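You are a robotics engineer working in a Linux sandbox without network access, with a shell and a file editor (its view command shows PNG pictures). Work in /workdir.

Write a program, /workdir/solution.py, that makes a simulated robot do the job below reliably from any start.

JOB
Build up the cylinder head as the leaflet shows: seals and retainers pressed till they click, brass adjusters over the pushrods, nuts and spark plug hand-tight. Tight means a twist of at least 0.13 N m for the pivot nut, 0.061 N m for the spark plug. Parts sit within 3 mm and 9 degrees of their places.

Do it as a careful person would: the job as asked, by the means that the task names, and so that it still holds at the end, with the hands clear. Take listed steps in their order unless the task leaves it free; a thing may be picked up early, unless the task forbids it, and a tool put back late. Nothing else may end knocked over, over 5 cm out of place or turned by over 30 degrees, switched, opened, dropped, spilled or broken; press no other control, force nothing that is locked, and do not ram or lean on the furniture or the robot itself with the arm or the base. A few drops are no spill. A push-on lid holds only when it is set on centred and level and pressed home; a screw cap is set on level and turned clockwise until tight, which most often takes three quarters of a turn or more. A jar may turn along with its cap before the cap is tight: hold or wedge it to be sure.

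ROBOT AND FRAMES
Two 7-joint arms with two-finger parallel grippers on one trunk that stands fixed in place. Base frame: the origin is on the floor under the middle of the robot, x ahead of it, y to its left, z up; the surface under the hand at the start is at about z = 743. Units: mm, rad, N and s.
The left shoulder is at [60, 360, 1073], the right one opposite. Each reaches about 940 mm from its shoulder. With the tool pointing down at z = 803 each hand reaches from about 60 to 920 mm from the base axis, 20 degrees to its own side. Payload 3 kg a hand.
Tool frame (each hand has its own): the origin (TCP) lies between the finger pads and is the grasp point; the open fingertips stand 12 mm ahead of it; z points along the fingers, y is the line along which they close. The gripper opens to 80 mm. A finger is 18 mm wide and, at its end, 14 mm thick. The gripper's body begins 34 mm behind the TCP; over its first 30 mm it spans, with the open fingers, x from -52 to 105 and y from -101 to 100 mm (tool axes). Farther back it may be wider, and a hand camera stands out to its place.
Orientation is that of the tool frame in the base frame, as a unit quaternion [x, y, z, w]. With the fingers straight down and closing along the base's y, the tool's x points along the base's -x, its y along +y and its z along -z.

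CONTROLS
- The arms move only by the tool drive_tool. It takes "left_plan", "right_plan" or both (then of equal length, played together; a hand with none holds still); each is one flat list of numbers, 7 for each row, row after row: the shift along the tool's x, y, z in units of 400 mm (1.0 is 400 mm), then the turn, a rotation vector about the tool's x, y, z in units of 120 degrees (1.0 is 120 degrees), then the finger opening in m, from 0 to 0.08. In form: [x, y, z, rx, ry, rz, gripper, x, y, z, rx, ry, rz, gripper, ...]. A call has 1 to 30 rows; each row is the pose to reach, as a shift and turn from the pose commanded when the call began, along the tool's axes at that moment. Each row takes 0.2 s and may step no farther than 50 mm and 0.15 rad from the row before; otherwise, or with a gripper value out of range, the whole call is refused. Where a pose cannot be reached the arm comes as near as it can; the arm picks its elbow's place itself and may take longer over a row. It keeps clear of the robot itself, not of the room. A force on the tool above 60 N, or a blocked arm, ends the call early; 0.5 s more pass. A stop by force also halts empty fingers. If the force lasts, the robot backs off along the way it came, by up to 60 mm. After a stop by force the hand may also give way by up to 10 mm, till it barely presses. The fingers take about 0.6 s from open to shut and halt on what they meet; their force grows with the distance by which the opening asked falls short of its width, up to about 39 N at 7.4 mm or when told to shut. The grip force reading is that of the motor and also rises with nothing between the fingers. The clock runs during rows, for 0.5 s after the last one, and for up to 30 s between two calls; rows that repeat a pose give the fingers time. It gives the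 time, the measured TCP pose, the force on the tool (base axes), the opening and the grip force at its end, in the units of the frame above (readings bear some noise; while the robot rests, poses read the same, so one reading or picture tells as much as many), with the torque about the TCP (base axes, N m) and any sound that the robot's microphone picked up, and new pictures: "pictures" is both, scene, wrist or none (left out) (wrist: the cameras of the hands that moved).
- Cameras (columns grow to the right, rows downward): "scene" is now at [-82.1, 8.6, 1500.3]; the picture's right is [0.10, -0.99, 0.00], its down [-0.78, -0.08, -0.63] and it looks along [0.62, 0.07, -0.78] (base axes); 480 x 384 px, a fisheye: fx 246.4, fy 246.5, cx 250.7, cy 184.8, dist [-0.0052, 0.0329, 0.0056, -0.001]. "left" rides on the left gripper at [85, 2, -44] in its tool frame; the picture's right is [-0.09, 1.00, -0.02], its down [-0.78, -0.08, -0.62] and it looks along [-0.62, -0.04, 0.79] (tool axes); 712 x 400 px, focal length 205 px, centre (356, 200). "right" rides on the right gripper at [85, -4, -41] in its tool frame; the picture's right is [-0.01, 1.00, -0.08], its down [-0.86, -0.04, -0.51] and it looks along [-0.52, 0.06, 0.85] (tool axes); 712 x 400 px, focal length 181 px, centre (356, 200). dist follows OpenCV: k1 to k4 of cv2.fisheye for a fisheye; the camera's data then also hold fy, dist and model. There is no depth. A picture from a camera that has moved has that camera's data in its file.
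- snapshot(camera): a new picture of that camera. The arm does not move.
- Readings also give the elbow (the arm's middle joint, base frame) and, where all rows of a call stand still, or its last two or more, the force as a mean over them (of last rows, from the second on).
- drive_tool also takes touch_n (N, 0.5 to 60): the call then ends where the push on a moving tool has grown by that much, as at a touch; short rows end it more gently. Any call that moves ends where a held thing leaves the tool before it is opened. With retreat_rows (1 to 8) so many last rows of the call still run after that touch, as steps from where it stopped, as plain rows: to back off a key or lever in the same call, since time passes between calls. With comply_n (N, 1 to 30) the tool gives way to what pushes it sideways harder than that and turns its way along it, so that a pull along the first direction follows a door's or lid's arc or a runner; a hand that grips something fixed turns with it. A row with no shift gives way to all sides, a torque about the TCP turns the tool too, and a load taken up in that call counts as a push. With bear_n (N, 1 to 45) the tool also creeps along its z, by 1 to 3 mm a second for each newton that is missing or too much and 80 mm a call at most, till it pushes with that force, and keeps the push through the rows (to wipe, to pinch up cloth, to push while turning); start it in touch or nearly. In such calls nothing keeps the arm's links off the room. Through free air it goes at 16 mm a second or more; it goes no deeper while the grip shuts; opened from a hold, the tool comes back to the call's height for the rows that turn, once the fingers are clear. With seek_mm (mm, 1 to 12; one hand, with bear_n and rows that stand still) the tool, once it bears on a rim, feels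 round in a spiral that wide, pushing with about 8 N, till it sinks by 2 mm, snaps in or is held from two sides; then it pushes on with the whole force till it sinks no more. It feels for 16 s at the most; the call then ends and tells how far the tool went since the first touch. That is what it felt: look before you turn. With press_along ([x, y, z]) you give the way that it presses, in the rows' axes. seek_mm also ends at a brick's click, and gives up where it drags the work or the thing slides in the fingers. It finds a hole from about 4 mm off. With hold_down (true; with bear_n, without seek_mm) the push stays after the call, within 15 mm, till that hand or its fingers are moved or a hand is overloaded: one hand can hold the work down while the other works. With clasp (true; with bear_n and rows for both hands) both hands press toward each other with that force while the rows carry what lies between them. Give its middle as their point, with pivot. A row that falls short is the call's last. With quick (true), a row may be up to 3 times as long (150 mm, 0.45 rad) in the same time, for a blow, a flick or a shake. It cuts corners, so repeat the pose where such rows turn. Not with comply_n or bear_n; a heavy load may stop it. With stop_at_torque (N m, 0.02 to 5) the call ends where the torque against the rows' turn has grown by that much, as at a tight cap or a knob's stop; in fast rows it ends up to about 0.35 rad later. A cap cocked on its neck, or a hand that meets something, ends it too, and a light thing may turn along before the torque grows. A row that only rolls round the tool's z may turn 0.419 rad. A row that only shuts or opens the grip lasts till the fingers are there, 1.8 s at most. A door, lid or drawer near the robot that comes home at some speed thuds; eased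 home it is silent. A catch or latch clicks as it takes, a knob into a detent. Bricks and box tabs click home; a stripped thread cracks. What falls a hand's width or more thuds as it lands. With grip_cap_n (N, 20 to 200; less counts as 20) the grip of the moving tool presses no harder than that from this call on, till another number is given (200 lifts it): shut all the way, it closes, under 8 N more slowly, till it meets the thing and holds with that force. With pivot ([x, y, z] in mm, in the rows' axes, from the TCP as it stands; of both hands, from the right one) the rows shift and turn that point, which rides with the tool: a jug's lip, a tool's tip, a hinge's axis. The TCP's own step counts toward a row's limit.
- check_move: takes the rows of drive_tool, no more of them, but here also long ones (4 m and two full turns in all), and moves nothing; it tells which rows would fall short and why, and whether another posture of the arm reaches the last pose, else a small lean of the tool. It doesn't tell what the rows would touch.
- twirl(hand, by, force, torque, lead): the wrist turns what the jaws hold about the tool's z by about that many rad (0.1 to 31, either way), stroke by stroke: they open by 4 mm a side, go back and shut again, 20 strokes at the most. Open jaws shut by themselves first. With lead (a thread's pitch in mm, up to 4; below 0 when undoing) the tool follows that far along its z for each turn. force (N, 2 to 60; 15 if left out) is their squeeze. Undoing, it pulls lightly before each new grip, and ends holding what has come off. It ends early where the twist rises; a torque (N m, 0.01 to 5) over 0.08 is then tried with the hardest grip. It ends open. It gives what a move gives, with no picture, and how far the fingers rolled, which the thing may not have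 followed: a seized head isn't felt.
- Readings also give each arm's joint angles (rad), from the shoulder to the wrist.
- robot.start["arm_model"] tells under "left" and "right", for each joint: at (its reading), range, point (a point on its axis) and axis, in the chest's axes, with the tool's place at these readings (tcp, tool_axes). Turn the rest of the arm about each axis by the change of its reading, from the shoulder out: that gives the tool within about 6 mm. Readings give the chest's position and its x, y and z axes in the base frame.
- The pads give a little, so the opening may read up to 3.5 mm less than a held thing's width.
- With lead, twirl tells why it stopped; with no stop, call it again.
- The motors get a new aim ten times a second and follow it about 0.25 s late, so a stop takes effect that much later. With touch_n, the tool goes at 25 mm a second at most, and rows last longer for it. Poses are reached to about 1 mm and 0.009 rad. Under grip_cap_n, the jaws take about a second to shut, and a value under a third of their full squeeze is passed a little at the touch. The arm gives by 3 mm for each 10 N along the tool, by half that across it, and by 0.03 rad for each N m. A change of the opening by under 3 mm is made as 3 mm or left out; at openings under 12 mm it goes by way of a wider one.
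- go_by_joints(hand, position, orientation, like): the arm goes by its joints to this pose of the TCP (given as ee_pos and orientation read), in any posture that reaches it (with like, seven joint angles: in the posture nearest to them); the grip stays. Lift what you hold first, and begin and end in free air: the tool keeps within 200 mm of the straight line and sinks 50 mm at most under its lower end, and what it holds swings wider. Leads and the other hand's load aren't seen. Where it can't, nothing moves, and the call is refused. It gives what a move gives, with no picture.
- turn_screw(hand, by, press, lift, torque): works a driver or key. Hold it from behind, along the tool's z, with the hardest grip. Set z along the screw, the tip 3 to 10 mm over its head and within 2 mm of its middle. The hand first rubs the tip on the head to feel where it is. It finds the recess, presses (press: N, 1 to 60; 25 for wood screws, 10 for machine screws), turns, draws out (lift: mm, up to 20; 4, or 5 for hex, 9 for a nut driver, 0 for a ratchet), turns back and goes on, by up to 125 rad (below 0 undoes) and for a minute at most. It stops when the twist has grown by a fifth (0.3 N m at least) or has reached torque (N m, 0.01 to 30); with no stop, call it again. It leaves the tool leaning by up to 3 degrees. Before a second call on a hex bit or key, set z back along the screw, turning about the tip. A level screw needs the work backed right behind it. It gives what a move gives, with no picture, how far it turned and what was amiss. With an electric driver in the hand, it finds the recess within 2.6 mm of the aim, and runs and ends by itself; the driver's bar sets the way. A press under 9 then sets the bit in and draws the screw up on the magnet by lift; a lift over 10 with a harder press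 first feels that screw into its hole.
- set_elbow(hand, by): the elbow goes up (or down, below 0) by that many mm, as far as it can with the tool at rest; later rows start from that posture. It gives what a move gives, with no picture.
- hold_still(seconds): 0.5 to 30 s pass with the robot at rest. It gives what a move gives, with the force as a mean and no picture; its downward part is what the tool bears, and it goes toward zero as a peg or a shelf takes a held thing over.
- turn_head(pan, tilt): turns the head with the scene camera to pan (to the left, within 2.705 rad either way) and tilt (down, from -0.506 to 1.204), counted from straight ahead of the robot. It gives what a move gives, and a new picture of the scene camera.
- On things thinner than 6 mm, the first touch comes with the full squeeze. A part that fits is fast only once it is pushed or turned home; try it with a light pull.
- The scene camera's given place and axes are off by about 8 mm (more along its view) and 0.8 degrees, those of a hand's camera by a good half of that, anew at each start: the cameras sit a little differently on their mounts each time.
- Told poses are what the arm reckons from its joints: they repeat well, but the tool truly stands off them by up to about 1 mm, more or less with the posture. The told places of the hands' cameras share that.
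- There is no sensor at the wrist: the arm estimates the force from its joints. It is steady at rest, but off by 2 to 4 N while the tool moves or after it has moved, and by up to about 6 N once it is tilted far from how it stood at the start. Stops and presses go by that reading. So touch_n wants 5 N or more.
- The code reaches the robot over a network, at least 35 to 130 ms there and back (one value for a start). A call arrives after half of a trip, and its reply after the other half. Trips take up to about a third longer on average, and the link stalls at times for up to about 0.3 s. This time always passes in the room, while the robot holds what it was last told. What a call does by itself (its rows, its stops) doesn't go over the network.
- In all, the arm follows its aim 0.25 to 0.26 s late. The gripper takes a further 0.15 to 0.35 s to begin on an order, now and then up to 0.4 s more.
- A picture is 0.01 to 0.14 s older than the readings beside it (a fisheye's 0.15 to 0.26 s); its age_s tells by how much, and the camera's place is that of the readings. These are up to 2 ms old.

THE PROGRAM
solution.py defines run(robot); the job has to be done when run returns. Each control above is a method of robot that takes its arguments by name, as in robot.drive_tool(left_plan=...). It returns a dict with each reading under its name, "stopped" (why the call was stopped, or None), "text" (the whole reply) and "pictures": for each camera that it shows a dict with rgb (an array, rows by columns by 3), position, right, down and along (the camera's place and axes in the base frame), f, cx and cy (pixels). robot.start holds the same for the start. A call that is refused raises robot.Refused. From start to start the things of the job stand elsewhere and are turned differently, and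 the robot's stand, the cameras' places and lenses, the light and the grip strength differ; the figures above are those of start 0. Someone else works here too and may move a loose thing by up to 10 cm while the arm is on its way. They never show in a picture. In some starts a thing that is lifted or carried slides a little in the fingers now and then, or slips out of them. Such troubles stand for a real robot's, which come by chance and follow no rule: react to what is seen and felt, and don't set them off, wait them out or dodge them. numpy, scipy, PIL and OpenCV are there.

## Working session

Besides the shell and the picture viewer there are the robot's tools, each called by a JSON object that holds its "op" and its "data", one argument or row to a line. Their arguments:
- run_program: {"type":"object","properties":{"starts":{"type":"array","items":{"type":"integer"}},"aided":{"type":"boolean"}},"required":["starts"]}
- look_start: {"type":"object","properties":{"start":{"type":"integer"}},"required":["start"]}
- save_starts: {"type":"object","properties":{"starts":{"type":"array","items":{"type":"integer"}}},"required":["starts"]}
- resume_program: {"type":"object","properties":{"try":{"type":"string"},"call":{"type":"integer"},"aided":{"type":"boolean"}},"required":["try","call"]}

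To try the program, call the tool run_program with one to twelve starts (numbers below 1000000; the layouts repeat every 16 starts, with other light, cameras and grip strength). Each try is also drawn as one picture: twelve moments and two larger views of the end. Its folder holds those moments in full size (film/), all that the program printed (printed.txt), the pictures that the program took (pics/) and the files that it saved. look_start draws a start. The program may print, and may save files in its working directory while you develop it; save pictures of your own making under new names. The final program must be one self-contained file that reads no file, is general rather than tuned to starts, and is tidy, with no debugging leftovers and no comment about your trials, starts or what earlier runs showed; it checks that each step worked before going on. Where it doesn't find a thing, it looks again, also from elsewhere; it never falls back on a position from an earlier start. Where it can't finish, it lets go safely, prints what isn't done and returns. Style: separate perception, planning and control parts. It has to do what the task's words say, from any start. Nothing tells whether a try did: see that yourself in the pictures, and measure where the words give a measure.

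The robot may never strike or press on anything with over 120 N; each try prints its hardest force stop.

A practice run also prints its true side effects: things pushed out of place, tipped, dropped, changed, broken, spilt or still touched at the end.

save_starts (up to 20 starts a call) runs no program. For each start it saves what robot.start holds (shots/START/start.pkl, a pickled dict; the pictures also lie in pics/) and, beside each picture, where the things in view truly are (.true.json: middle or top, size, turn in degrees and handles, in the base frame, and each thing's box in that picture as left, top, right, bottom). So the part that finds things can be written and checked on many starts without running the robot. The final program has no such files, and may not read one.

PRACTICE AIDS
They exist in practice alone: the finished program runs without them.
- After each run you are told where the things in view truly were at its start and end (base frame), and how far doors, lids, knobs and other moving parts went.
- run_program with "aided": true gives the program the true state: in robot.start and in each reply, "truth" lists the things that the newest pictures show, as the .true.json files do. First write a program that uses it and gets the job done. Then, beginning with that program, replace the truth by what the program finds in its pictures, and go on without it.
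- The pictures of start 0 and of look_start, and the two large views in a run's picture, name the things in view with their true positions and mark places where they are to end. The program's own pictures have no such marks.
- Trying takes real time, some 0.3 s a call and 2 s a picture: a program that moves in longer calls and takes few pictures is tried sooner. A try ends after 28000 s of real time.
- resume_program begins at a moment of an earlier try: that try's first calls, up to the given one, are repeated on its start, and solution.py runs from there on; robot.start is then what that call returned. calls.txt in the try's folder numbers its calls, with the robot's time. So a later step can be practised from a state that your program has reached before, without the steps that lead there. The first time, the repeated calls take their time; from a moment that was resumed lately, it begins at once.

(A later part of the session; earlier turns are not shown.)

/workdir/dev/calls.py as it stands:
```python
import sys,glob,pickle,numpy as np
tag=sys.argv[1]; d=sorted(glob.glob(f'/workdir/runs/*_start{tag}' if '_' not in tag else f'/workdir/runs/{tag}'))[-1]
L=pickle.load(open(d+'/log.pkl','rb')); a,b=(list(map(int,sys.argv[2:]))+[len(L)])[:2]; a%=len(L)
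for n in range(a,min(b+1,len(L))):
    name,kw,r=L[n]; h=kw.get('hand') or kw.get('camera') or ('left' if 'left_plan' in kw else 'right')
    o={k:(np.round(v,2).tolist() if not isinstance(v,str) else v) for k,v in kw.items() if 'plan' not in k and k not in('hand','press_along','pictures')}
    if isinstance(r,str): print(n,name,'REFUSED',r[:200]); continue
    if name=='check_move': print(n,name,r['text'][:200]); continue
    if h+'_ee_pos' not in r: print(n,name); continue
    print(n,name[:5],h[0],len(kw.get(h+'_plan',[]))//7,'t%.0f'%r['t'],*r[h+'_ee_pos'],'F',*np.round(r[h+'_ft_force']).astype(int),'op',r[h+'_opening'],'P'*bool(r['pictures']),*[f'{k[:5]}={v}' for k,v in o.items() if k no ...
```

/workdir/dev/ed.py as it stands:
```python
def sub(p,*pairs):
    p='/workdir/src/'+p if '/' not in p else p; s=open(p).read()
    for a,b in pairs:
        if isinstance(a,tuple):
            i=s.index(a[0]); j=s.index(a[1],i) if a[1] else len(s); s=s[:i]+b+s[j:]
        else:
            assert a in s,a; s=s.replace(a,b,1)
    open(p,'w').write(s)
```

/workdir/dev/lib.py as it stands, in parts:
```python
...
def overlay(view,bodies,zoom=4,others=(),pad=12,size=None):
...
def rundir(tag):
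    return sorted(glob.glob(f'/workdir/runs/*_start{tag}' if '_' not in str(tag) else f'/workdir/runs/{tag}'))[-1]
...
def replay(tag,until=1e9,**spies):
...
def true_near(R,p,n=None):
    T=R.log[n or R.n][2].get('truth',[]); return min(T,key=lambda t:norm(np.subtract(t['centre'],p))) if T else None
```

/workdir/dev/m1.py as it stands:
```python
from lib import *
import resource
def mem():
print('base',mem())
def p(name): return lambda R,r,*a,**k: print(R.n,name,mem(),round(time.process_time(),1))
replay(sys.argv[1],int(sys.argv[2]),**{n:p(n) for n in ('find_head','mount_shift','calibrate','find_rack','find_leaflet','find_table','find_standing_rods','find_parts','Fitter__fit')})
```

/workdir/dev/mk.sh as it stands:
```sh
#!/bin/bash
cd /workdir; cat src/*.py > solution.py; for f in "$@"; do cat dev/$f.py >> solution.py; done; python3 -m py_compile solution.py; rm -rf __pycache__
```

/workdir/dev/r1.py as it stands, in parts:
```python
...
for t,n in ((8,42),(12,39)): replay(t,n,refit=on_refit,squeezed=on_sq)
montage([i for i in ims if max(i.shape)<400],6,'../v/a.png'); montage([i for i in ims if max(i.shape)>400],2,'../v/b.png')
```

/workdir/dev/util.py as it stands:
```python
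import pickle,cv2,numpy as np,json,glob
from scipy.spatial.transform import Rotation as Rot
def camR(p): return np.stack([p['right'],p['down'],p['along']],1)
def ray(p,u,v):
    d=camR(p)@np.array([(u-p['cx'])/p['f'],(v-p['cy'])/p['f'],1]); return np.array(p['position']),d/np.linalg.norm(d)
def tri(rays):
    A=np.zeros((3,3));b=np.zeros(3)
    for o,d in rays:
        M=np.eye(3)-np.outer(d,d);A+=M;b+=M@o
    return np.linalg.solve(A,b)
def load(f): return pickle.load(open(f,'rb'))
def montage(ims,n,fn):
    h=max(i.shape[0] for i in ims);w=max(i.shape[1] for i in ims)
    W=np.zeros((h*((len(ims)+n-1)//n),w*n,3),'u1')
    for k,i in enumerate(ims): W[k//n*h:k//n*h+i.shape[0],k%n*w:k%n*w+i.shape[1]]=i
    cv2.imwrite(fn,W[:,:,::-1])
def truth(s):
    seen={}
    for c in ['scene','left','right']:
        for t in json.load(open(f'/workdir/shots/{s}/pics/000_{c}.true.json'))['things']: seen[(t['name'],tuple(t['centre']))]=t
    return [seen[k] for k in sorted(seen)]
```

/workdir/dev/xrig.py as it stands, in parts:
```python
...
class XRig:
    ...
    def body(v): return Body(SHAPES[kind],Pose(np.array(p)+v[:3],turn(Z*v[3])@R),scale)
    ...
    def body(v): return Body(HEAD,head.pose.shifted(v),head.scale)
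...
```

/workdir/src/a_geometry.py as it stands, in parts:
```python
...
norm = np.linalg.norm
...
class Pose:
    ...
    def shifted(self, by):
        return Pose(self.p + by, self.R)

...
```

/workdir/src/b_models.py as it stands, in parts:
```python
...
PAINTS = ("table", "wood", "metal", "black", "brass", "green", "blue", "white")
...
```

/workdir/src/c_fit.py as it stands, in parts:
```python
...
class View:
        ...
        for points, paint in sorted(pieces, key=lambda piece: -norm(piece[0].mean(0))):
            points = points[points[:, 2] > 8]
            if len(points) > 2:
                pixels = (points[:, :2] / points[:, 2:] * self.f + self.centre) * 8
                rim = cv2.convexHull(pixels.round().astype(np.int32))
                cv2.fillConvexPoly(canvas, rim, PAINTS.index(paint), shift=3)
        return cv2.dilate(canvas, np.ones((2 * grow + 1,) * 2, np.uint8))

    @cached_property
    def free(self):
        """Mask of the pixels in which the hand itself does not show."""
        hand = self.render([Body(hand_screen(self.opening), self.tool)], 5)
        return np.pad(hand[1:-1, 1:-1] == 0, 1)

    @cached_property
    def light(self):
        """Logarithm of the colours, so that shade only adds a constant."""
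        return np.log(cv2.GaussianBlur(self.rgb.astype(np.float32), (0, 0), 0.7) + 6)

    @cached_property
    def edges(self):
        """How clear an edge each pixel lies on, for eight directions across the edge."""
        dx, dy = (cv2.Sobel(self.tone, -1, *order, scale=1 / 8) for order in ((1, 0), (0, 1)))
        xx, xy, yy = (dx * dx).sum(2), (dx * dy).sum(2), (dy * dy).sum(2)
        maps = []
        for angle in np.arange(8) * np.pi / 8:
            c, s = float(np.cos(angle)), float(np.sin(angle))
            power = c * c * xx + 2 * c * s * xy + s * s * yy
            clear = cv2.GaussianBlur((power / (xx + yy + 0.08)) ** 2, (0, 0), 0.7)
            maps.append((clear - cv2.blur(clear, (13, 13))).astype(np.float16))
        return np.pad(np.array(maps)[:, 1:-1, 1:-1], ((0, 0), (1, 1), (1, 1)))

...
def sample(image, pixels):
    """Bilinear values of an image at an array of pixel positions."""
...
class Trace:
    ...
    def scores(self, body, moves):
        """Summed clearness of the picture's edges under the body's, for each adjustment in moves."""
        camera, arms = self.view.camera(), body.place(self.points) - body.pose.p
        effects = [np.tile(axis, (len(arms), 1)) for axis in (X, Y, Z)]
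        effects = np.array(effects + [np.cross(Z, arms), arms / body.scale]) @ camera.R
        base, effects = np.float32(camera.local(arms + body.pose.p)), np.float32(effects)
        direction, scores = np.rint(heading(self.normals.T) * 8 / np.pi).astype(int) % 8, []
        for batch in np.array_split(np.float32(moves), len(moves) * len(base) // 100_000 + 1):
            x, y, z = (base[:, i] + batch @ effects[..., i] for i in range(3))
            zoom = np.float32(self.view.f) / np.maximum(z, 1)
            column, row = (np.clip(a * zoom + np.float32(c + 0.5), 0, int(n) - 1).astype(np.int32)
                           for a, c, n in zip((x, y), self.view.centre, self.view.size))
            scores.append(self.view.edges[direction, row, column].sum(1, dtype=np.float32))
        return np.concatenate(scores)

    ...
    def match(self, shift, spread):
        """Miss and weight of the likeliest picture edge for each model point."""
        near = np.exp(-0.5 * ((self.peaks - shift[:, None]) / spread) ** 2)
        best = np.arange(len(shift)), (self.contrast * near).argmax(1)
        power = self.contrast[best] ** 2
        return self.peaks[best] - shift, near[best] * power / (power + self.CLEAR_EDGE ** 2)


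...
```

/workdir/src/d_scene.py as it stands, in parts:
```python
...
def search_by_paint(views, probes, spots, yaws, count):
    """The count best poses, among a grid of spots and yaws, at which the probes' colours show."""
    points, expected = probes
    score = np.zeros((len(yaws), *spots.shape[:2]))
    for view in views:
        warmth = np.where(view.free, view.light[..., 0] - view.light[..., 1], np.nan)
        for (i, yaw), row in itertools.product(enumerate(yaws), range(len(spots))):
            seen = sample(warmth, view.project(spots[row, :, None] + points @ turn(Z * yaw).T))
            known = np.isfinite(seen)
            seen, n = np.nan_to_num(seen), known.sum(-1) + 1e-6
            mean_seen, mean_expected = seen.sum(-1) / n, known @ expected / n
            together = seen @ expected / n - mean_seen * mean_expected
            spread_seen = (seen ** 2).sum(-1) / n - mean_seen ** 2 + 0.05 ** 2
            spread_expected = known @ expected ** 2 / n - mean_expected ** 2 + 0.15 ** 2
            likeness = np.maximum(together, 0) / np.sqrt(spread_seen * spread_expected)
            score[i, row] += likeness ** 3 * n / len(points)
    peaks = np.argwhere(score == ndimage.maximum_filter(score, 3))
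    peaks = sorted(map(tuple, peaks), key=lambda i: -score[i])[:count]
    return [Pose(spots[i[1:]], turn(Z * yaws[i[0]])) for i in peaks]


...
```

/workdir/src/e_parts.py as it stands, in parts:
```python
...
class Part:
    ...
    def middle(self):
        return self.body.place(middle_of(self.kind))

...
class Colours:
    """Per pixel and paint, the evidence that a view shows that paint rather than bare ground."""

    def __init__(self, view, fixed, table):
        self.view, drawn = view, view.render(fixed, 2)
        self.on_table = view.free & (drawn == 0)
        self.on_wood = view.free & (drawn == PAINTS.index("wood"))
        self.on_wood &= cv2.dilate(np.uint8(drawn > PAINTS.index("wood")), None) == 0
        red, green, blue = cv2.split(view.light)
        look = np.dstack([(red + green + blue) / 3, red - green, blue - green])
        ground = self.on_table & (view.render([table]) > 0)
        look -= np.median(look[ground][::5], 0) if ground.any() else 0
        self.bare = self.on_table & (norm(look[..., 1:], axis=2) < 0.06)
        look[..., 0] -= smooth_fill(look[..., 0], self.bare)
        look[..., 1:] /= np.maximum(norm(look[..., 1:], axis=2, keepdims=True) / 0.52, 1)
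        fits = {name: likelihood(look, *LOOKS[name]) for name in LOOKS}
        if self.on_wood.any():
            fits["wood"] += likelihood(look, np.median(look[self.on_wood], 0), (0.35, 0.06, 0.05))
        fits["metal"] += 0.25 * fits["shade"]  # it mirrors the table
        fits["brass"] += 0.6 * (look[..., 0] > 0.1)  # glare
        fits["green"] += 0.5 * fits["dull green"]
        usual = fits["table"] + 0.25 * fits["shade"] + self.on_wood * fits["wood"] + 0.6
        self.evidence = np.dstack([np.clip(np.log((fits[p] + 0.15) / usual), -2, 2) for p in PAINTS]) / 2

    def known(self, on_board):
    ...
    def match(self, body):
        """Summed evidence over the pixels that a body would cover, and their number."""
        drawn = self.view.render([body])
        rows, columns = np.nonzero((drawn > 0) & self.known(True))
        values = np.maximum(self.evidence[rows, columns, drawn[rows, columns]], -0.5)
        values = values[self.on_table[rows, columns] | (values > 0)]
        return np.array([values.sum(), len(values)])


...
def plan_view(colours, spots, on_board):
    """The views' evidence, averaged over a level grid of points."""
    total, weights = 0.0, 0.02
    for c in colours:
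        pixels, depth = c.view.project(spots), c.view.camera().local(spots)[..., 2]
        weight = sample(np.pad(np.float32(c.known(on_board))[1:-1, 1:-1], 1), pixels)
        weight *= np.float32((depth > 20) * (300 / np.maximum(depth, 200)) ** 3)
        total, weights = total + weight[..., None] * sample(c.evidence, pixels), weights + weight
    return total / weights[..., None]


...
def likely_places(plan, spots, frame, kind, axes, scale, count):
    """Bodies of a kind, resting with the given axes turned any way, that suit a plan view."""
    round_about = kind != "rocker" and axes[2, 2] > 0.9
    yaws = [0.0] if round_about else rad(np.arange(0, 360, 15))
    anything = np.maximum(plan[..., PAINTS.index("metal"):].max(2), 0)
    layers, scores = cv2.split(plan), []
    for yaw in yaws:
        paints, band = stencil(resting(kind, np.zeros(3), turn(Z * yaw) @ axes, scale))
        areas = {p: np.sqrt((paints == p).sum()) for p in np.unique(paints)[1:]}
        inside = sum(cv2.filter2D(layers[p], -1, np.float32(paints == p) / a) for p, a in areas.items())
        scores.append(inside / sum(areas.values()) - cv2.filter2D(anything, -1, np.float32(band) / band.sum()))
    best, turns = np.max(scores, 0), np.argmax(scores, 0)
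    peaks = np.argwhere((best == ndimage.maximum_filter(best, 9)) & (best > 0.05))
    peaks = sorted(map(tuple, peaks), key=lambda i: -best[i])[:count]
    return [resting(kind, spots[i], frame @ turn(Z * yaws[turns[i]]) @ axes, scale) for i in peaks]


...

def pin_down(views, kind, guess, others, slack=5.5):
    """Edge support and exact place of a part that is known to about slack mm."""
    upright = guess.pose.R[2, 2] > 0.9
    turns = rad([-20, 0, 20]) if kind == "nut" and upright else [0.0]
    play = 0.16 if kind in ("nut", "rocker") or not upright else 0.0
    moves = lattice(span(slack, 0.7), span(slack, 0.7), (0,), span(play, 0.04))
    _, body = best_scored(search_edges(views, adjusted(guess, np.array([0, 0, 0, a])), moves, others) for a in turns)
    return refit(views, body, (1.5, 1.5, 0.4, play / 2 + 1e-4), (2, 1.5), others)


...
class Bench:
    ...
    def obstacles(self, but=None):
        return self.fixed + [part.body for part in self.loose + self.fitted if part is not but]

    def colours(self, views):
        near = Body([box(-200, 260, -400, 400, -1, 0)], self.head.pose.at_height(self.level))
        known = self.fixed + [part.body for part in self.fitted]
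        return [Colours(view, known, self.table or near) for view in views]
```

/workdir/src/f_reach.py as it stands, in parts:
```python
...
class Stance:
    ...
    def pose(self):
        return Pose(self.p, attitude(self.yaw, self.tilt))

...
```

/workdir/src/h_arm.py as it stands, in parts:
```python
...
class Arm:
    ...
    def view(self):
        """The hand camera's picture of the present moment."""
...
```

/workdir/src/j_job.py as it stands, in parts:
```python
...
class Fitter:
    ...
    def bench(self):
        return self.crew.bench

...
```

```bash
cd /workdir/dev && cat > x.py <<'E'
from ed import sub
sub('e_parts.py',
 ('''        self.evidence = np.dstack([np.clip(np.log((fits[p] + 0.15) / usual), -2, 2) for p in PAINTS]) / 2
''','''        self.evidence = np.dstack([np.uint8(100.5 + 50 * np.clip(np.log((fits[p] + 0.15) / usual), -2, 2)) for p in PAINTS])
'''),
 ('rather than bare ground."""','rather than bare ground: 0 to 200."""'),
 ('self.evidence[rows, columns, drawn[rows, columns]], -0.5)','self.evidence[rows, columns, drawn[rows, columns]] / 100 - 1, -0.5)'),
 ('''        total, weights = total + weight[..., None] * sample(c.evidence, pixels), weights + weight
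''','''        total = total + weight[..., None] * (sample(c.evidence, pixels) / np.float32(100) - 1)
        weights = weights + weight
'''))
E
python3 x.py; ./mk.sh rec; NEW=1 python3 m1.py 63 60 | tail -5; python3 calls.py 48 237 290; echo;  python3 calls.py 50 139 152
```

```text
15 find_table ('347504 kB', '347504 kB', '295128 kB') 8.5
15 find_standing_rods ('355108 kB', '355108 kB', '302476 kB') 9.7
15 find_parts ('393484 kB', '445716 kB', '339316 kB') 15.2
24 Fitter__fit ('389352 kB', '445716 kB', '335184 kB') 16.4
53 Fitter__fit ('389352 kB', '445716 kB', '335184 kB') 18.1
237 check_move every row is in reach
238 drive r 11 t900 404.8 -368.7 808.2 F -4 -1 1 op 31.1 P   
239 drive r 15 t904 405.3 -367.8 758.4 F -5 -2 5 op 31.1 P   
240 drive r 2 t905 405.5 -367.4 758.7 F -4 0 5 op 10.6 P   
241 drive r 23 t910 408.7 -365.2 894.3 F -5 -1 -1 op 0.0 P the held thing left the tool thud 
242 drive r 9 t912 388.9 -360.4 913.7 F -1 0 0 op 79.7 P   
243 drive r 14 t916 398.6 -393.6 913.4 F -3 0 1 op 79.7 P   
244 drive r 22 t921 397.7 -337.0 913.7 F -2 -1 -1 op 79.7 P   
245 check_move every row is in reach
246 drive r 23 t927 500.0 -310.9 806.0 F -2 0 1 op 79.7 P   
247 drive r 14 t931 500.5 -310.4 756.6 F -3 0 2 op 79.7 P   
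248 drive r 2 t932 500.6 -310.6 755.7 F -3 0 2 op 68.0 P   
249 drive r 27 t938 475.0 9.6 770.6 F -1 0 0 op 68.0    
250 drive r 9 t941 475.0 10.0 755.5 F -1 -1 0 op 68.0  TOUCH  
251 drive r 1 t941 475.1 10.1 757.7 F -1 -1 -2 op 68.0    
252 drive r 2 t942 475.1 10.1 757.7 F -1 -1 -1 op 79.9    
253 drive r 4 t944 474.1 9.8 800.1 F -2 -1 -1 op 79.9    
254 drive r 18 t948 329.7 -540.6 1109.4 F -1 -2 -1 op 79.9    
255 set_e r 0 t950 329.5 -540.8 1109.2 F -1 -3 0 op 79.9  by=250   
256 check_move every row is in reach
257 drive l 18 t954 471.4 -1.9 807.6 F -3 1 -1 op 21.8 P   
258 drive l 14 t958 473.3 -1.4 758.4 F 0 -2 1 op 21.8 P   
259 drive l 2 t959 473.2 -1.4 758.4 F 0 -2 1 op 10.6 P   
260 drive l 29 t965 587.7 -247.4 888.5 F -1 0 1 op 10.5 P   
261 drive l 5 t967 588.2 -247.3 877.0 F -2 1 0 op 10.5 P   
262 drive l 3 t968 587.2 -247.4 874.4 F -2 1 0 op 10.5    
263 drive l 6 t970 588.3 -247.2 868.8 F -1 0 2 op 10.6  TOUCH  
264 drive l 8 t974 588.3 -247.1 868.8 F 0 0 2 op 10.6  bear_=9 seek_=3 it sank and bears again, or is held from two sides  
265 drive l 4 t976 588.3 -247.1 868.8 F -1 1 2 op 10.6  TOUCH  
266 drive l 8 t982 588.3 -247.1 868.8 F 0 0 2 op 10.6  bear_=9 seek_=5 it sank and bears again, or is held from two sides  
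267 drive l 4 t983 588.3 -247.1 868.8 F 1 0 2 op 10.6  TOUCH  
268 drive l 24 t989 484.9 8.2 772.7 F -2 1 -2 op 10.6    
269 drive l 9 t991 484.9 7.6 760.8 F -1 1 -1 op 10.6  TOUCH  
270 drive l 1 t992 484.8 7.6 762.8 F -1 1 -3 op 10.6    
271 drive l 2 t993 484.8 7.6 762.8 F -1 1 -3 op 22.7    
272 drive l 4 t994 484.6 8.5 798.0 F 0 1 -4 op 22.7    
273 check_move every row is in reach
274 drive l 3 t996 484.6 7.3 808.2 F -1 -1 -5 op 30.7 P   
275 drive l 15 t1000 484.5 11.6 758.4 F -1 0 -2 op 30.7 P   
276 drive l 2 t1001 484.5 11.7 758.4 F -1 0 -2 op 10.6 P   
277 drive l 25 t1006 587.3 -247.2 888.6 F -2 2 1 op 10.5 P   
278 drive l 5 t1008 587.7 -246.9 876.5 F -1 2 2 op 10.5 P   
279 drive l 3 t1009 587.5 -247.0 875.5 F -2 1 2 op 10.5    
280 drive l 6 t1011 588.6 -247.4 869.7 F 0 1 2 op 10.6  TOUCH  
281 drive l 8 t1016 588.6 -247.4 869.7 F -2 2 1 op 10.6  bear_=9 seek_=3 it sank and bears again, or is held from two sides  
282 drive l 4 t1017 588.6 -247.4 869.7 F -2 1 1 op 10.6  TOUCH  
283 drive l 8 t1021 588.6 -247.3 869.7 F -2 0 2 op 10.6  bear_=9 seek_=5 it sank and bears again, or is held from two sides  
284 drive l 4 t1023 588.6 -247.3 869.7 F -2 1 1 op 10.6  TOUCH  
285 drive l 24 t1028 485.5 8.1 773.8 F -2 0 -2 op 10.6    
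286 drive l 9 t1031 485.8 8.1 760.7 F 0 0 -2 op 10.6  TOUCH  
287 drive l 1 t1031 485.6 8.2 762.5 F -1 0 -4 op 10.6    
288 drive l 2 t1032 485.6 8.3 762.5 F -2 0 -4 op 22.7    
289 drive l 4 t1034 485.5 7.8 798.2 F -1 1 -4 op 22.7    
290 check_move every row is in reach

139 check_move every row is in reach
140 drive l 20 t347 492.1 193.9 807.4 F 0 -1 0 op 34.5 P   
141 drive l 15 t351 492.8 192.8 757.8 F 0 0 1 op 34.5 P   
142 drive l 2 t353 492.7 192.8 757.8 F 1 0 1 op 15.5 P   
143 drive l 24 t354 497.4 185.3 807.2 F 0 0 0 op 0.0 P the held thing left the tool  
144 drive l 15 t358 467.9 177.7 915.0 F 2 -1 -2 op 80.0 P   
145 drive l 14 t362 485.3 212.5 915.0 F -1 -2 0 op 80.0 P   
146 drive l 22 t367 489.9 156.5 915.4 F -1 -1 0 op 80.0 P   
147 check_move every row is in reach
148 drive l 25 t374 426.6 157.3 807.9 F 0 -1 2 op 34.1 P   
149 drive l 15 t378 428.1 156.2 757.3 F 0 -1 1 op 34.1 P   
150 drive l 2 t379 427.6 156.3 757.3 F 0 0 0 op 15.5 P   
151 drive l 25 t384 590.5 16.1 919.3 F -1 -1 -1 op 15.5 P   
152 drive l 5 t386 591.2 16.0 907.7 F 0 -1 1 op 15.5 P   
```

```bash
cd /workdir/dev && cat > x.py <<'E'
from ed import sub
sub('c_fit.py',
 ('''    @cached_property
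    def light(self):
        """Logarithm of the colours, so that shade only adds a constant."""
        return np.log(cv2.GaussianBlur(self.rgb.astype(np.float32), (0, 0), 0.7) + 6)
''','''    def light(self):
        """Logarithms of red, green and blue, so that shade only adds a constant."""
        return cv2.split(np.log(cv2.GaussianBlur(self.rgb.astype(np.float32), (0, 0), 0.7) + 6))
'''),
 ('lies on, for eight','lies on, in percent, for eight'),
 ('maps.append((clear - cv2.blur(clear, (13, 13))).astype(np.float16))','maps.append(np.int8(np.rint(100 * (clear - cv2.blur(clear, (13, 13))))))'),
 ('.sum(1, dtype=np.float32))','.sum(1) / 100)'))
sub('d_scene.py',
 ('''        warmth = np.where(view.free, view.light[..., 0] - view.light[..., 1], np.nan)
''','''        red, green, _ = view.light()
        warmth = np.where(view.free, red - green, np.nan)
'''))
sub('e_parts.py',('cv2.split(view.light)','view.light()'),
 ('areas = {p: np.sqrt((paints == p).sum())','areas = {p: int((paints == p).sum()) ** 0.5'))
E
python3 x.py; ./mk.sh rec; NEW=1 python3 m1.py 63 60 | tail -5; python3 calls.py 49 78 138
```

```text
15 find_table ('269796 kB', '272696 kB', '217552 kB') 8.4
15 find_standing_rods ('273604 kB', '276604 kB', '221168 kB') 9.8
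15 find_parts ('253100 kB', '328860 kB', '199128 kB') 15.1
24 Fitter__fit ('253420 kB', '328860 kB', '199448 kB') 16.3
53 Fitter__fit ('253420 kB', '328860 kB', '199448 kB') 17.9
78 set_e r 0 t216 330.9 -539.4 1111.5 F 1 0 0 op 30.2  by=250   
79 check_move every row is in reach
80 drive l 25 t222 550.2 -242.4 876.6 F 2 0 1 op 24.4 P   
81 drive l 15 t225 545.8 -241.2 826.0 F 2 1 1 op 24.4 P   
82 drive l 2 t227 545.7 -242.0 826.9 F 1 -1 0 op 5.0 P   
83 drive l 15 t232 610.3 50.5 857.0 F -1 1 1 op 5.0 P   
84 drive l 4 t235 609.8 54.1 856.5 F 2 0 1 op 5.0    
85 drive l 14 t238 609.0 73.7 826.5 F 1 1 1 op 5.0    
86 drive l 6 t240 608.6 72.7 856.7 F 1 2 0 op 5.0 P   
87 drive l 7 t243 603.1 71.2 856.3 F 0 1 0 op 5.0    
88 drive l 14 t247 607.2 90.1 826.2 F 0 -3 0 op 5.0    
89 drive l 6 t249 607.5 90.0 856.5 F 1 0 0 op 5.0 P   
90 drive l 17 t253 546.2 -241.1 867.1 F 0 2 1 op 5.0    
91 drive l 10 t255 546.1 -241.1 855.1 F 0 2 2 op 5.0  TOUCH  
92 drive l 6 t257 547.3 -242.2 855.1 F -2 4 23 op 5.2    
93 drive l 15 t261 321.9 19.0 822.3 F 2 1 2 op 5.0    
94 drive l 7 t263 324.2 19.1 834.8 F 1 0 2 op 5.0    
95 drive l 9 t266 324.4 18.5 818.0 F 2 1 3 op 5.0  TOUCH  
96 drive l 1 t266 324.6 18.8 819.9 F 2 1 1 op 5.0    
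97 drive l 2 t268 324.6 18.8 819.9 F 2 1 2 op 17.1    
98 drive l 1 t269 324.6 18.8 819.9 F 2 1 2 op 17.1    
99 check_move every row is in reach
100 drive l 19 t274 606.9 107.9 799.3 F 2 0 1 op 41.2 P   
101 drive l 15 t278 608.7 107.5 747.9 F 2 1 3 op 41.2 P   
102 drive l 2 t279 608.6 107.5 747.9 F 2 0 3 op 21.4 P   
103 drive l 15 t283 468.3 1.7 893.4 F 1 1 1 op 21.4 P   
104 drive l 5 t285 468.3 1.7 880.4 F 0 1 2 op 21.4 P   
105 drive l 4 t286 465.6 3.9 878.7 F 0 1 1 op 21.4    
106 drive l 8 t288 467.2 2.0 865.1 F 2 -1 0 op 21.4  TOUCH  
107 drive l 2 t290 466.9 3.0 865.3 F 1 1 1 op 30.4    
108 drive l 3 t291 466.8 3.0 888.2 F 0 1 -1 op 30.4    
109 drive l 2 t293 469.6 3.7 903.9 F -1 0 -2 op 13.4    
110 drive l 11 t295 469.7 2.6 869.3 F 1 0 2 op 13.4   snap 
111 drive l 1 t296 469.7 2.6 869.3 F -1 2 8 op 13.4    
112 drive l 1 t297 469.7 2.6 869.3 F -2 2 15 op 13.4    
113 drive l 1 t298 469.7 2.5 869.2 F -5 4 22 op 13.4    
114 drive l 1 t299 469.7 2.5 869.2 F -7 6 29 op 13.4    
115 drive l 1 t300 469.7 2.5 869.2 F -5 5 36 op 13.4    
116 drive l 1 t300 469.7 2.5 869.2 F -4 4 41 op 13.4    
117 drive l 1 t301 469.7 2.5 869.1 F -6 6 48 op 13.4    
118 drive l 1 t302 469.7 2.5 869.1 F -6 4 51 op 13.4    
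119 drive l 3 t303 469.8 2.4 869.3 F 1 1 1 op 13.4    
120 drive l 4 t305 469.9 2.8 889.5 F 1 0 -1 op 13.4 P   
121 set_e l 0 t306 469.8 2.8 889.4 F 1 0 -1 op 13.4  by=250   
122 drive l 12 t309 352.6 307.0 983.2 F 2 -1 0 op 79.9 P   
123 drive l 8 t311 532.4 357.8 1053.6 F 2 2 -2 op 79.9 P   
124 drive l 15 t315 531.8 147.3 1053.9 F 0 3 -1 op 79.9 P   
125 drive l 9 t317 393.9 111.8 983.1 F 1 1 1 op 79.9 P   
126 drive l 9 t320 315.8 59.1 983.1 F 1 1 0 op 79.9 P   
127 drive l 8 t322 410.4 -47.0 982.8 F 1 0 1 op 79.9 P   
128 drive l 16 t326 330.3 540.1 1110.8 F -1 0 0 op 79.9    
129 drive r 10 t328 348.3 -272.7 982.9 F 1 -1 1 op 79.9 P   
130 drive r 9 t331 561.0 -301.5 1052.8 F -1 -2 -1 op 79.9 P   
131 drive r 15 t334 542.8 -91.5 1053.2 F 0 -1 1 op 79.9 P   
132 drive r 9 t337 400.8 -68.5 982.9 F 2 0 0 op 79.9 P   
133 drive r 9 t339 319.4 -20.9 983.4 F 0 -2 -1 op 79.9 P   
134 drive r 8 t342 403.7 92.4 982.6 F 0 -2 0 op 79.9 P   
135 check_move every row is in reach
136 drive r 8 t349 337.3 19.4 874.3 F 0 -1 1 op 24.1 P   
137 drive r 4 t351 307.9 18.0 907.7 F -1 0 0 op 79.7 P   
138 drive r 14 t354 333.3 -10.1 908.1 F -1 1 0 op 79.7 P   
```

View /workdir/runs/016_start49/film.png

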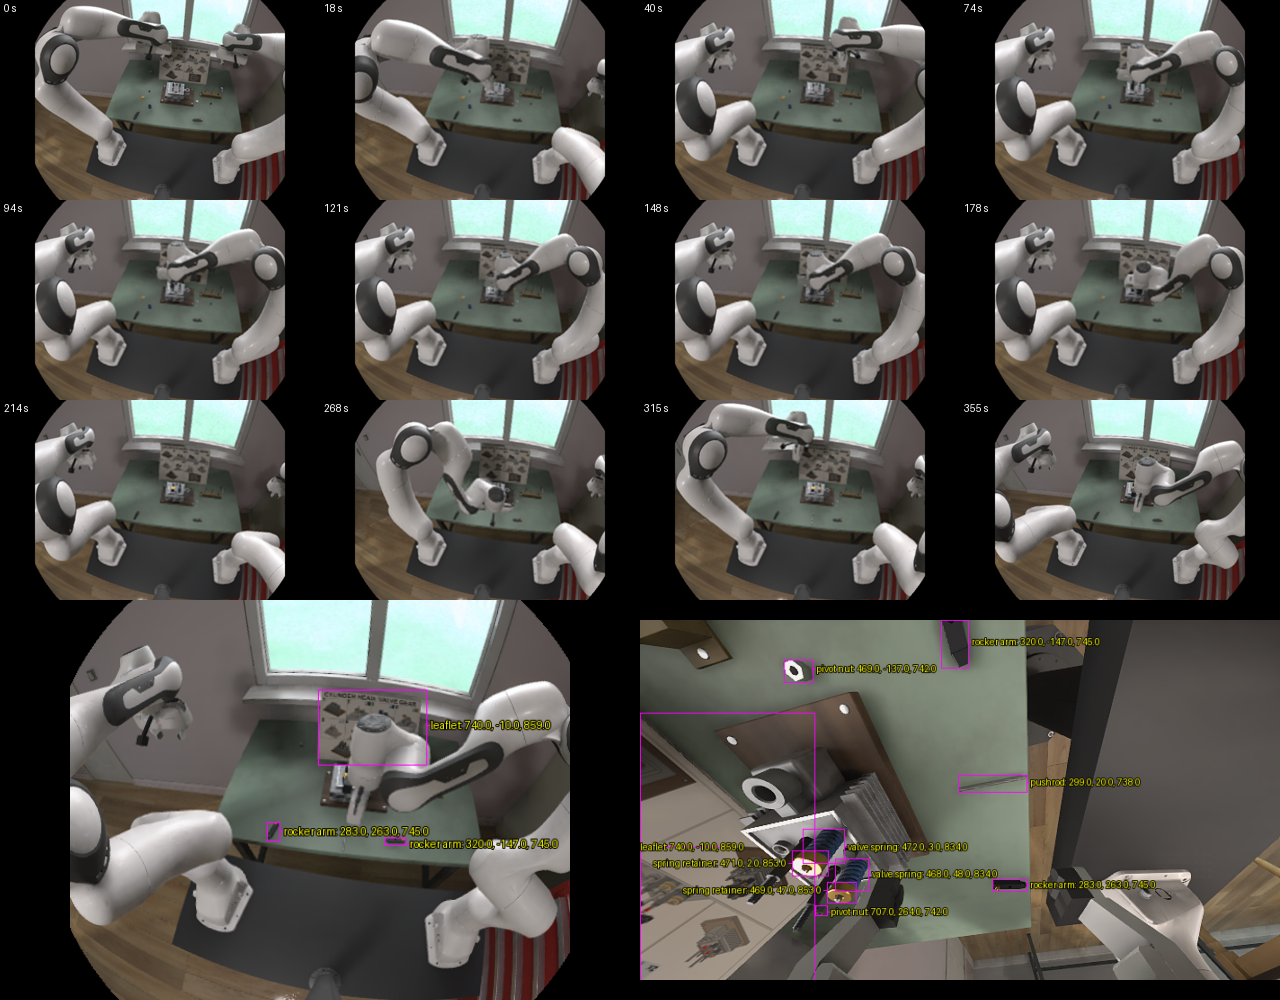

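```bash
cd /workdir/dev; python3 calls.py 53 70 116; echo; python3 calls.py 55 16 50 | cut -c1-110; grep -l "out of reach" ../runs/01*/log.pkl
```

```text
70 drive l 12 t162 542.0 -17.2 812.0 F 0 0 0 op 37.8 P   
71 drive l 14 t166 542.9 -17.3 762.5 F -1 0 1 op 37.8 P   
72 drive l 2 t167 542.9 -17.3 762.4 F -1 0 1 op 19.6 P   
73 drive l 20 t172 664.6 -149.7 896.9 F 0 0 0 op 19.6 P   
74 drive l 5 t173 664.7 -149.8 885.1 F -1 -1 1 op 19.6 P   
75 drive l 3 t174 664.8 -149.6 882.6 F -1 0 0 op 19.6    
76 drive l 17 t179 665.8 -149.7 841.0 F 0 0 2 op 19.6  TOUCH  
77 drive l 2 t180 665.8 -149.7 840.9 F 0 0 1 op 27.6    
78 drive l 6 t182 664.3 -150.3 898.6 F -1 0 -1 op 27.6 P   
79 drive l 21 t187 329.0 539.1 1110.5 F -1 -1 0 op 27.6    
80 check_move every row is in reach
81 drive r 14 t191 606.3 -283.1 799.8 F 1 1 1 op 38.8 P   
82 drive r 15 t195 607.4 -283.1 749.9 F 0 0 2 op 38.8 P   
83 drive r 2 t196 607.6 -283.1 749.9 F 0 0 2 op 19.9 P   
84 drive r 20 t201 669.0 -107.2 883.8 F 0 1 -1 op 19.9 P   
85 drive r 5 t202 670.0 -107.4 872.5 F 0 0 0 op 19.9 P   
86 drive r 3 t203 670.1 -107.5 870.2 F 0 0 0 op 19.9    
87 drive r 8 t205 671.3 -108.1 860.8 F 3 0 -2 op 19.8  TOUCH  
88 drive r 8 t207 671.4 -107.7 855.0 F 2 0 1 op 19.8  bear_=9 seek_=3 it sank and bears again, or is held from two sides snap 
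89 drive r 2 t208 671.4 -107.8 855.0 F -1 -1 6 op 19.8    
90 drive r 2 t210 671.5 -107.9 847.9 F 0 0 0 op 28.9    
91 drive r 5 t212 671.3 -107.9 899.2 F 0 0 -1 op 28.9 P   
92 check_move every row is in reach
93 drive r 13 t216 699.8 -404.6 873.2 F 0 1 -2 op 23.8 P   
94 drive r 14 t220 702.8 -405.3 822.8 F -1 0 0 op 23.8 P   
95 drive r 2 t221 702.6 -405.5 823.9 F 0 0 1 op 4.6 P   
96 drive r 20 t227 775.3 -144.2 852.5 F 0 0 -1 op 4.6 P   
97 drive r 3 t230 775.6 -143.7 852.8 F -1 1 -1 op 4.6    
98 drive r 14 t233 778.2 -162.2 821.8 F -1 2 -1 op 4.6    
99 drive r 6 t235 778.1 -162.7 852.3 F -1 1 0 op 4.6 P   
100 drive r 15 t240 778.4 -155.5 852.2 F 0 1 -3 op 4.6    
101 drive r 14 t243 780.7 -175.1 821.9 F -1 0 -2 op 4.6    
102 drive r 6 t245 780.5 -174.1 851.5 F 0 1 -1 op 4.6 P   
103 drive r 7 t249 789.0 -169.4 851.4 F 1 1 -1 op 4.8    
104 drive r 14 t252 786.8 -188.7 820.9 F 0 0 -1 op 4.8    
105 drive r 6 t254 786.3 -189.3 851.4 F 2 0 -1 op 4.8 P   
106 drive r 4 t257 790.3 -184.9 850.8 F 0 1 -1 op 4.8    
107 drive r 14 t260 787.6 -203.6 820.7 F 0 1 0 op 4.8    
108 drive r 6 t262 787.9 -203.5 850.3 F -1 0 0 op 4.8 P   
109 drive r 19 t267 702.5 -405.4 862.8 F -1 1 1 op 4.8    
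110 drive r 10 t270 702.7 -405.3 832.7 F 0 0 0 op 4.8    
111 drive r 6 t271 702.6 -405.2 837.0 F 1 1 0 op 4.8    
112 drive r 9 t273 703.3 -405.4 826.8 F 0 1 0 op 4.8  TOUCH  
113 drive r 1 t274 702.8 -405.1 829.1 F 0 2 1 op 4.8    
114 drive r 2 t275 702.9 -405.3 829.0 F 0 2 1 op 16.7    
115 drive r 3 t277 702.3 -405.7 853.0 F 0 1 -2 op 16.7    
116 drive r 14 t287 328.7 -540.9 1109.0 F 2 0 0 op 16.7    

16 check_move every row is in reach
17 drive r 11 t62 489.1 -223.9 804.3 F -1 -1 -2 op 31.1 P   
18 drive r 14 t65 488.6 -224.1 754.4 F -2 -2 1 op 31.1 P   
19 drive r 2 t67 488.7 -224.1 754.4 F -2 -1 1 op 11.7 P   
20 drive r 17 t71 604.5 -131.0 895.5 F -2 0 0 op 11.7 P   
21 drive r 5 t72 604.4 -131.3 883.3 F -1 0 -1 op 11.7 P   
22 drive r 3 t74 604.5 -131.7 881.4 F 0 -1 0 op 11.7    
23 drive r 16 t77 604.7 -131.4 842.9 F -1 -1 0 op 11.7  TOUCH  
24 drive r 2 t78 604.7 -131.4 842.8 F -2 -1 0 op 20.7    
25 drive r 5 t80 604.2 -132.1 906.5 F -1 0 -2 op 20.7    
26 drive r 4 t81 605.0 -131.6 880.3 F -2 0 1 op 9.4    
27 drive r 11 t84 605.2 -130.8 861.1 F 0 0 1 op 9.4  TOUCH  
28 drive r 4 t85 604.7 -131.1 906.3 F -2 -2 0 op 9.4    
29 drive r 4 t87 605.5 -130.6 879.5 F -2 1 1 op 9.4    
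30 drive r 11 t89 604.8 -130.6 861.2 F -1 -1 0 op 9.4  TOUCH  
31 drive r 4 t90 605.8 -131.3 906.0 F 0 -1 0 op 9.4    
32 drive r 4 t92 604.5 -130.7 880.4 F -3 0 0 op 9.4    
33 drive r 11 t94 604.9 -131.5 850.0 F -2 -1 1 op 9.4  TOUCH  
34 drive r 1 t95 605.1 -131.5 849.8 F -4 -2 6 op 9.4    
35 drive r 1 t96 605.3 -131.5 849.6 F -6 -4 12 op 9.4    
36 drive r 1 t97 605.0 -131.5 848.8 F -6 -3 16 op 9.4   snap 
37 drive r 3 t98 605.0 -131.6 848.9 F -3 0 0 op 9.4    
38 drive r 6 t100 605.4 -131.7 906.2 F -3 0 0 op 9.4 P   
39 drive r 15 t103 330.3 -539.9 1110.0 F 0 0 1 op 9.4    
40 check_move every row is in reach
41 drive l 20 t108 824.2 44.4 807.3 F 0 -1 1 op 31.1 P   
42 drive l 14 t112 824.8 45.0 756.5 F 0 -1 2 op 31.1 P   
43 drive l 2 t113 824.8 44.9 756.6 F 0 -1 2 op 11.4 P   
44 drive l 22 t118 595.8 -175.7 898.3 F 1 -1 3 op 11.2 P   
45 drive l 5 t120 595.9 -176.0 885.8 F 1 0 2 op 11.2 P   
46 drive l 2 t121 595.6 -175.5 884.1 F 0 0 1 op 11.2    
47 drive l 16 t125 596.2 -176.1 845.3 F -1 -2 2 op 11.2  TOUCH  
48 drive l 2 t126 595.7 -175.8 845.0 F 0 -2 1 op 20.2    
49 drive l 5 t128 596.5 -175.4 903.0 F 0 0 0 op 20.2    
50 drive l 8 t130 598.6 -176.4 880.0 F 1 2 1 op 10.4    
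../runs/013_start8/log.pkl
../runs/014_start10/log.pkl
../runs/014_start4/log.pkl
../runs/016_start48/log.pkl
../runs/016_start49/log.pkl
../runs/016_start50/log.pkl
../runs/016_start53/log.pkl
../runs/016_start54/log.pkl
../runs/016_start55/log.pkl
../runs/016_start57/log.pkl
../runs/016_start59/log.pkl
../runs/016_start63/log.pkl
```

```bash
cd /workdir/dev; python3 calls.py 55 88 112 | cut -c1-110; cat > r2.py <<'E'
from lib import *
ims=[]
def on_s(R,r,view,part,bench):
    if r is None:
        t=true_near(R,part.middle); print(R.n,part.kind,part.middle.round(1),part.lying,t['name'],t['centre']); 
        if len(ims)<3: ims.append(overlay(view,[part.body],size=400,pad=90))
def on_f(R,r,*a,**k): print(R.n,'found',[(p.kind,p.middle.round(),p.lying) for p in r if p.kind=='retainer'])
replay(55,112,sighted=on_s,find_parts=on_f)
montage(ims,3,'../v/a.png')
L=load(rundir(55)+'/log.pkl')
print({str(v)[:400] for e in L for k,v in e[2].items() if 'out of reach' in k})
E
python3 r2.py
```

```text
88 drive r 29 t219 694.5 -401.0 800.8 F -1 0 2 op 40.5 P   
89 drive r 15 t223 692.6 -401.1 750.9 F -1 1 3 op 40.5 P   
90 drive r 2 t224 693.0 -400.4 750.8 F 1 -1 3 op 20.9 P   
91 drive r 30 t230 615.5 -168.1 909.0 F -1 -2 0 op 20.9    
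92 drive r 7 t232 603.8 -132.0 891.1 F -1 1 0 op 20.9 P   
93 drive r 5 t234 603.8 -131.5 879.2 F -2 -1 1 op 20.9 P   
94 drive r 3 t235 603.5 -131.5 878.6 F -3 0 1 op 20.9    
95 drive r 8 t236 604.3 -132.2 874.2 F 2 0 2 op 20.9  TOUCH  
96 drive r 8 t239 605.6 -132.1 862.2 F -2 -2 1 op 20.9  bear_=9 seek_=3 it sank and bears again, or is held fr
97 drive r 2 t241 605.6 -132.0 862.2 F -2 -2 1 op 20.9  TOUCH  
98 drive r 2 t242 605.6 -132.0 862.2 F -2 -2 0 op 29.9    
99 drive r 5 t243 605.6 -131.9 905.2 F -2 1 2 op 29.9 P   
100 set_e r 0 t245 605.7 -132.0 905.0 F -1 1 0 op 29.9  by=250   
101 check_move every row is in reach
102 drive r 17 t249 505.2 182.5 801.1 F -2 0 0 op 40.0 P   
103 drive r 20 t254 330.0 -539.4 1111.1 F -1 1 2 op 40.0    
104 set_e r 0 t255 329.6 -539.1 1111.2 F 0 -1 0 op 40.0  by=250   
105 drive l 13 t258 475.1 187.3 908.8 F 2 0 0 op 79.7 P   
106 drive l 14 t262 503.8 213.2 908.3 F 0 -2 2 op 79.7 P   
107 drive l 22 t267 485.5 160.0 908.4 F -1 2 1 op 79.7 P   
108 check_move every row is in reach
109 drive l 11 t271 504.7 182.1 800.3 F 1 0 2 op 40.6 P   
110 drive l 6 t273 474.3 186.9 908.5 F -2 -1 1 op 79.7 P   
111 drive l 14 t276 503.8 212.9 908.0 F 0 0 2 op 79.7 P   
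112 drive l 22 t281 486.0 158.7 908.7 F 0 0 1 op 79.7 P   
15 found [('retainer', array([504., 182., 742.]), np.False_), ('retainer', array([ 694., -400.,  743.]), np.False_)]
seal: the fingers met something; trying again
seal: the fingers met something; trying again
81 retainer [504.5 182.5 741.9] False spring retainer [504.0, 183.0, 742.0]
retainer: the retainer is not where it was; trying again
84 found [('retainer', array([504., 183., 743.]), np.False_)]
102 retainer [504.2 182.6 742.9] False spring retainer [504.0, 183.0, 742.0]
retainer: the retainer is not where it was; trying again
107 found [('retainer', array([504., 182., 743.]), np.False_)]
109 retainer [504.2 182.3 742.5] False spring retainer [504.0, 183.0, 742.0]
retainer: the retainer is not where it was; trying again
112 found [('retainer', array([504., 182., 743.]), np.False_)]
{'row 1'}
```

View /workdir/v/a.png

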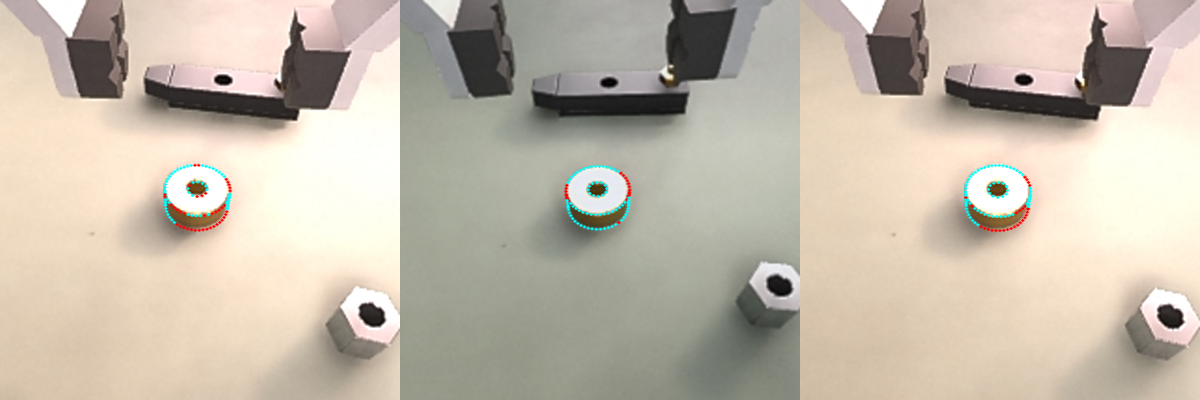

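```bash
cd /workdir/dev; cat > r3.py <<'E'
from lib import *
import io,contextlib
out=[]
def on_s(R,r,view,part,bench):
    G=R.G; others=bench.obstacles(but=part); t=true_near(R,part.middle); d=norm((t['centre']-part.middle)[:2]); C=bench.colours([view])[0]
    def ev(b):
        s,b2=G['pin_down']([view],part.kind,b,others); tot,a=C.match(b2); return round(s,2),round(tot/(a+5),2),b2
    s,c,b=ev(part.body); e=(t['centre']-G['Part'](part.kind,b).middle)
    neg=[ev(replace(part.body,pose=part.body.pose.shifted(view.tool.R[:,1]*k*45)))[:2] for k in (-1,1)]
    out.append((part.kind,tag,R.n,round(d,1),s,c,round(norm(e[:2]),1),max(neg)))
for tag in sys.argv[1:]:
    with contextlib.redirect_stdout(io.StringIO()):
        try: replay(tag,sighted=on_s)
        except Exception as e: pass
pickle.dump(out,open(f'/tmp/r3_{sys.argv[1]}.pkl','wb'))
E
python3 r3.py 48 49 50 53 54 014_start4 & python3 r3.py 55 57 59 63 014_start8 014_start10 014_start12; wait; python3 - <<'E'
import pickle,numpy as np
o=pickle.load(open('/tmp/r3_48.pkl','rb'))+pickle.load(open('/tmp/r3_55.pkl','rb'))
for k in sorted({x[0] for x in o}):
    P=[x for x in o if x[0]==k and x[3]<7]; N=[x for x in o if x[0]==k and x[3]>=7]
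    f=lambda l:[tuple(float(v) for v in a) for a in l]
    print(k,len(P),'low',f(sorted((x[4],x[5]) for x in P)[:5]),'lowcol',f(sorted((x[5],x[4]) for x in P)[:3]),'err',[float(v) for v in sorted(x[6] for x in P)[-3:]],'\n   gone',f([x[3:6] for x in N]),'neg',f(sorted(x[7] for x in P)[-4:]))
E
```

```text
nut 26 low [(0.52, 0.36), (0.52, 0.36), (0.53, 0.31), (0.54, 0.27), (0.55, 0.38)] lowcol [(0.09, 0.78), (0.14, 0.57), (0.23, 0.75)] err [1.6, 1.6, 2.2] 
   gone [] neg [(0.1, -0.47), (0.1, -0.46), (0.11, -0.49), (0.18, -0.37)]
plug 14 low [(0.35, 0.71), (0.38, 0.58), (0.38, 0.71), (0.41, 0.67), (0.41, 0.67)] lowcol [(0.58, 0.38), (0.58, 0.44), (0.59, 0.42)] err [1.2, 1.7, 2.6] 
   gone [(81.0, 0.02, -0.5)] neg [(0.1, -0.48), (0.18, -0.41), (0.2, -0.47), (0.23, -0.39)]
pushrod 23 low [(0.48, 0.61), (0.56, 0.39), (0.56, 0.42), (0.56, 0.5), (0.58, 0.19)] lowcol [(-0.1, 0.67), (0.07, 0.72), (0.19, 0.58)] err [2.8, 3.2, 4.0] 
   gone [(38.8, 0.16, -0.27)] neg [(0.31, -0.44), (0.59, 0.23), (0.6, 0.06), (0.72, 0.62)]
retainer 42 low [(0.47, 0.62), (0.58, 0.69), (0.62, 0.57), (0.63, -0.09), (0.64, 0.28)] lowcol [(-0.09, 0.63), (-0.04, 0.71), (-0.03, 0.65)] err [2.4, 2.6, 2.9] 
   gone [(52.1, 0.04, -0.5), (51.7, 0.18, -0.07)] neg [(0.11, -0.5), (0.11, -0.5), (0.12, -0.49), (0.23, -0.26)]
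rocker 23 low [(0.43, 0.57), (0.47, 0.56), (0.48, 0.72), (0.52, 0.58), (0.54, 0.45)] lowcol [(0.3, 0.71), (0.45, 0.54), (0.5, 0.75)] err [2.4, 2.5, 2.9] 
   gone [] neg [(0.17, -0.22), (0.18, -0.4), (0.18, 0.13), (0.25, 0.17)]
seal 26 low [(0.38, 0.9), (0.47, 0.54), (0.51, 0.71), (0.62, 0.92), (0.64, 0.46)] lowcol [(0.4, 0.65), (0.43, 0.65), (0.43, 0.67)] err [1.3, 1.5, 1.5] 
   gone [(38.4, 0.02, -0.49)] neg [(0.12, -0.49), (0.13, -0.49), (0.15, -0.49), (0.3, -0.49)]
spring 26 low [(0.45, 0.45), (0.59, 0.84), (0.61, 0.68), (0.61, 0.83), (0.62, 0.51)] lowcol [(0.45, 0.45), (0.49, 0.72), (0.51, 0.62)] err [1.4, 1.5, 1.8] 
   gone [] neg [(0.12, -0.5), (0.13, -0.49), (0.14, -0.49), (0.16, -0.5)]
```

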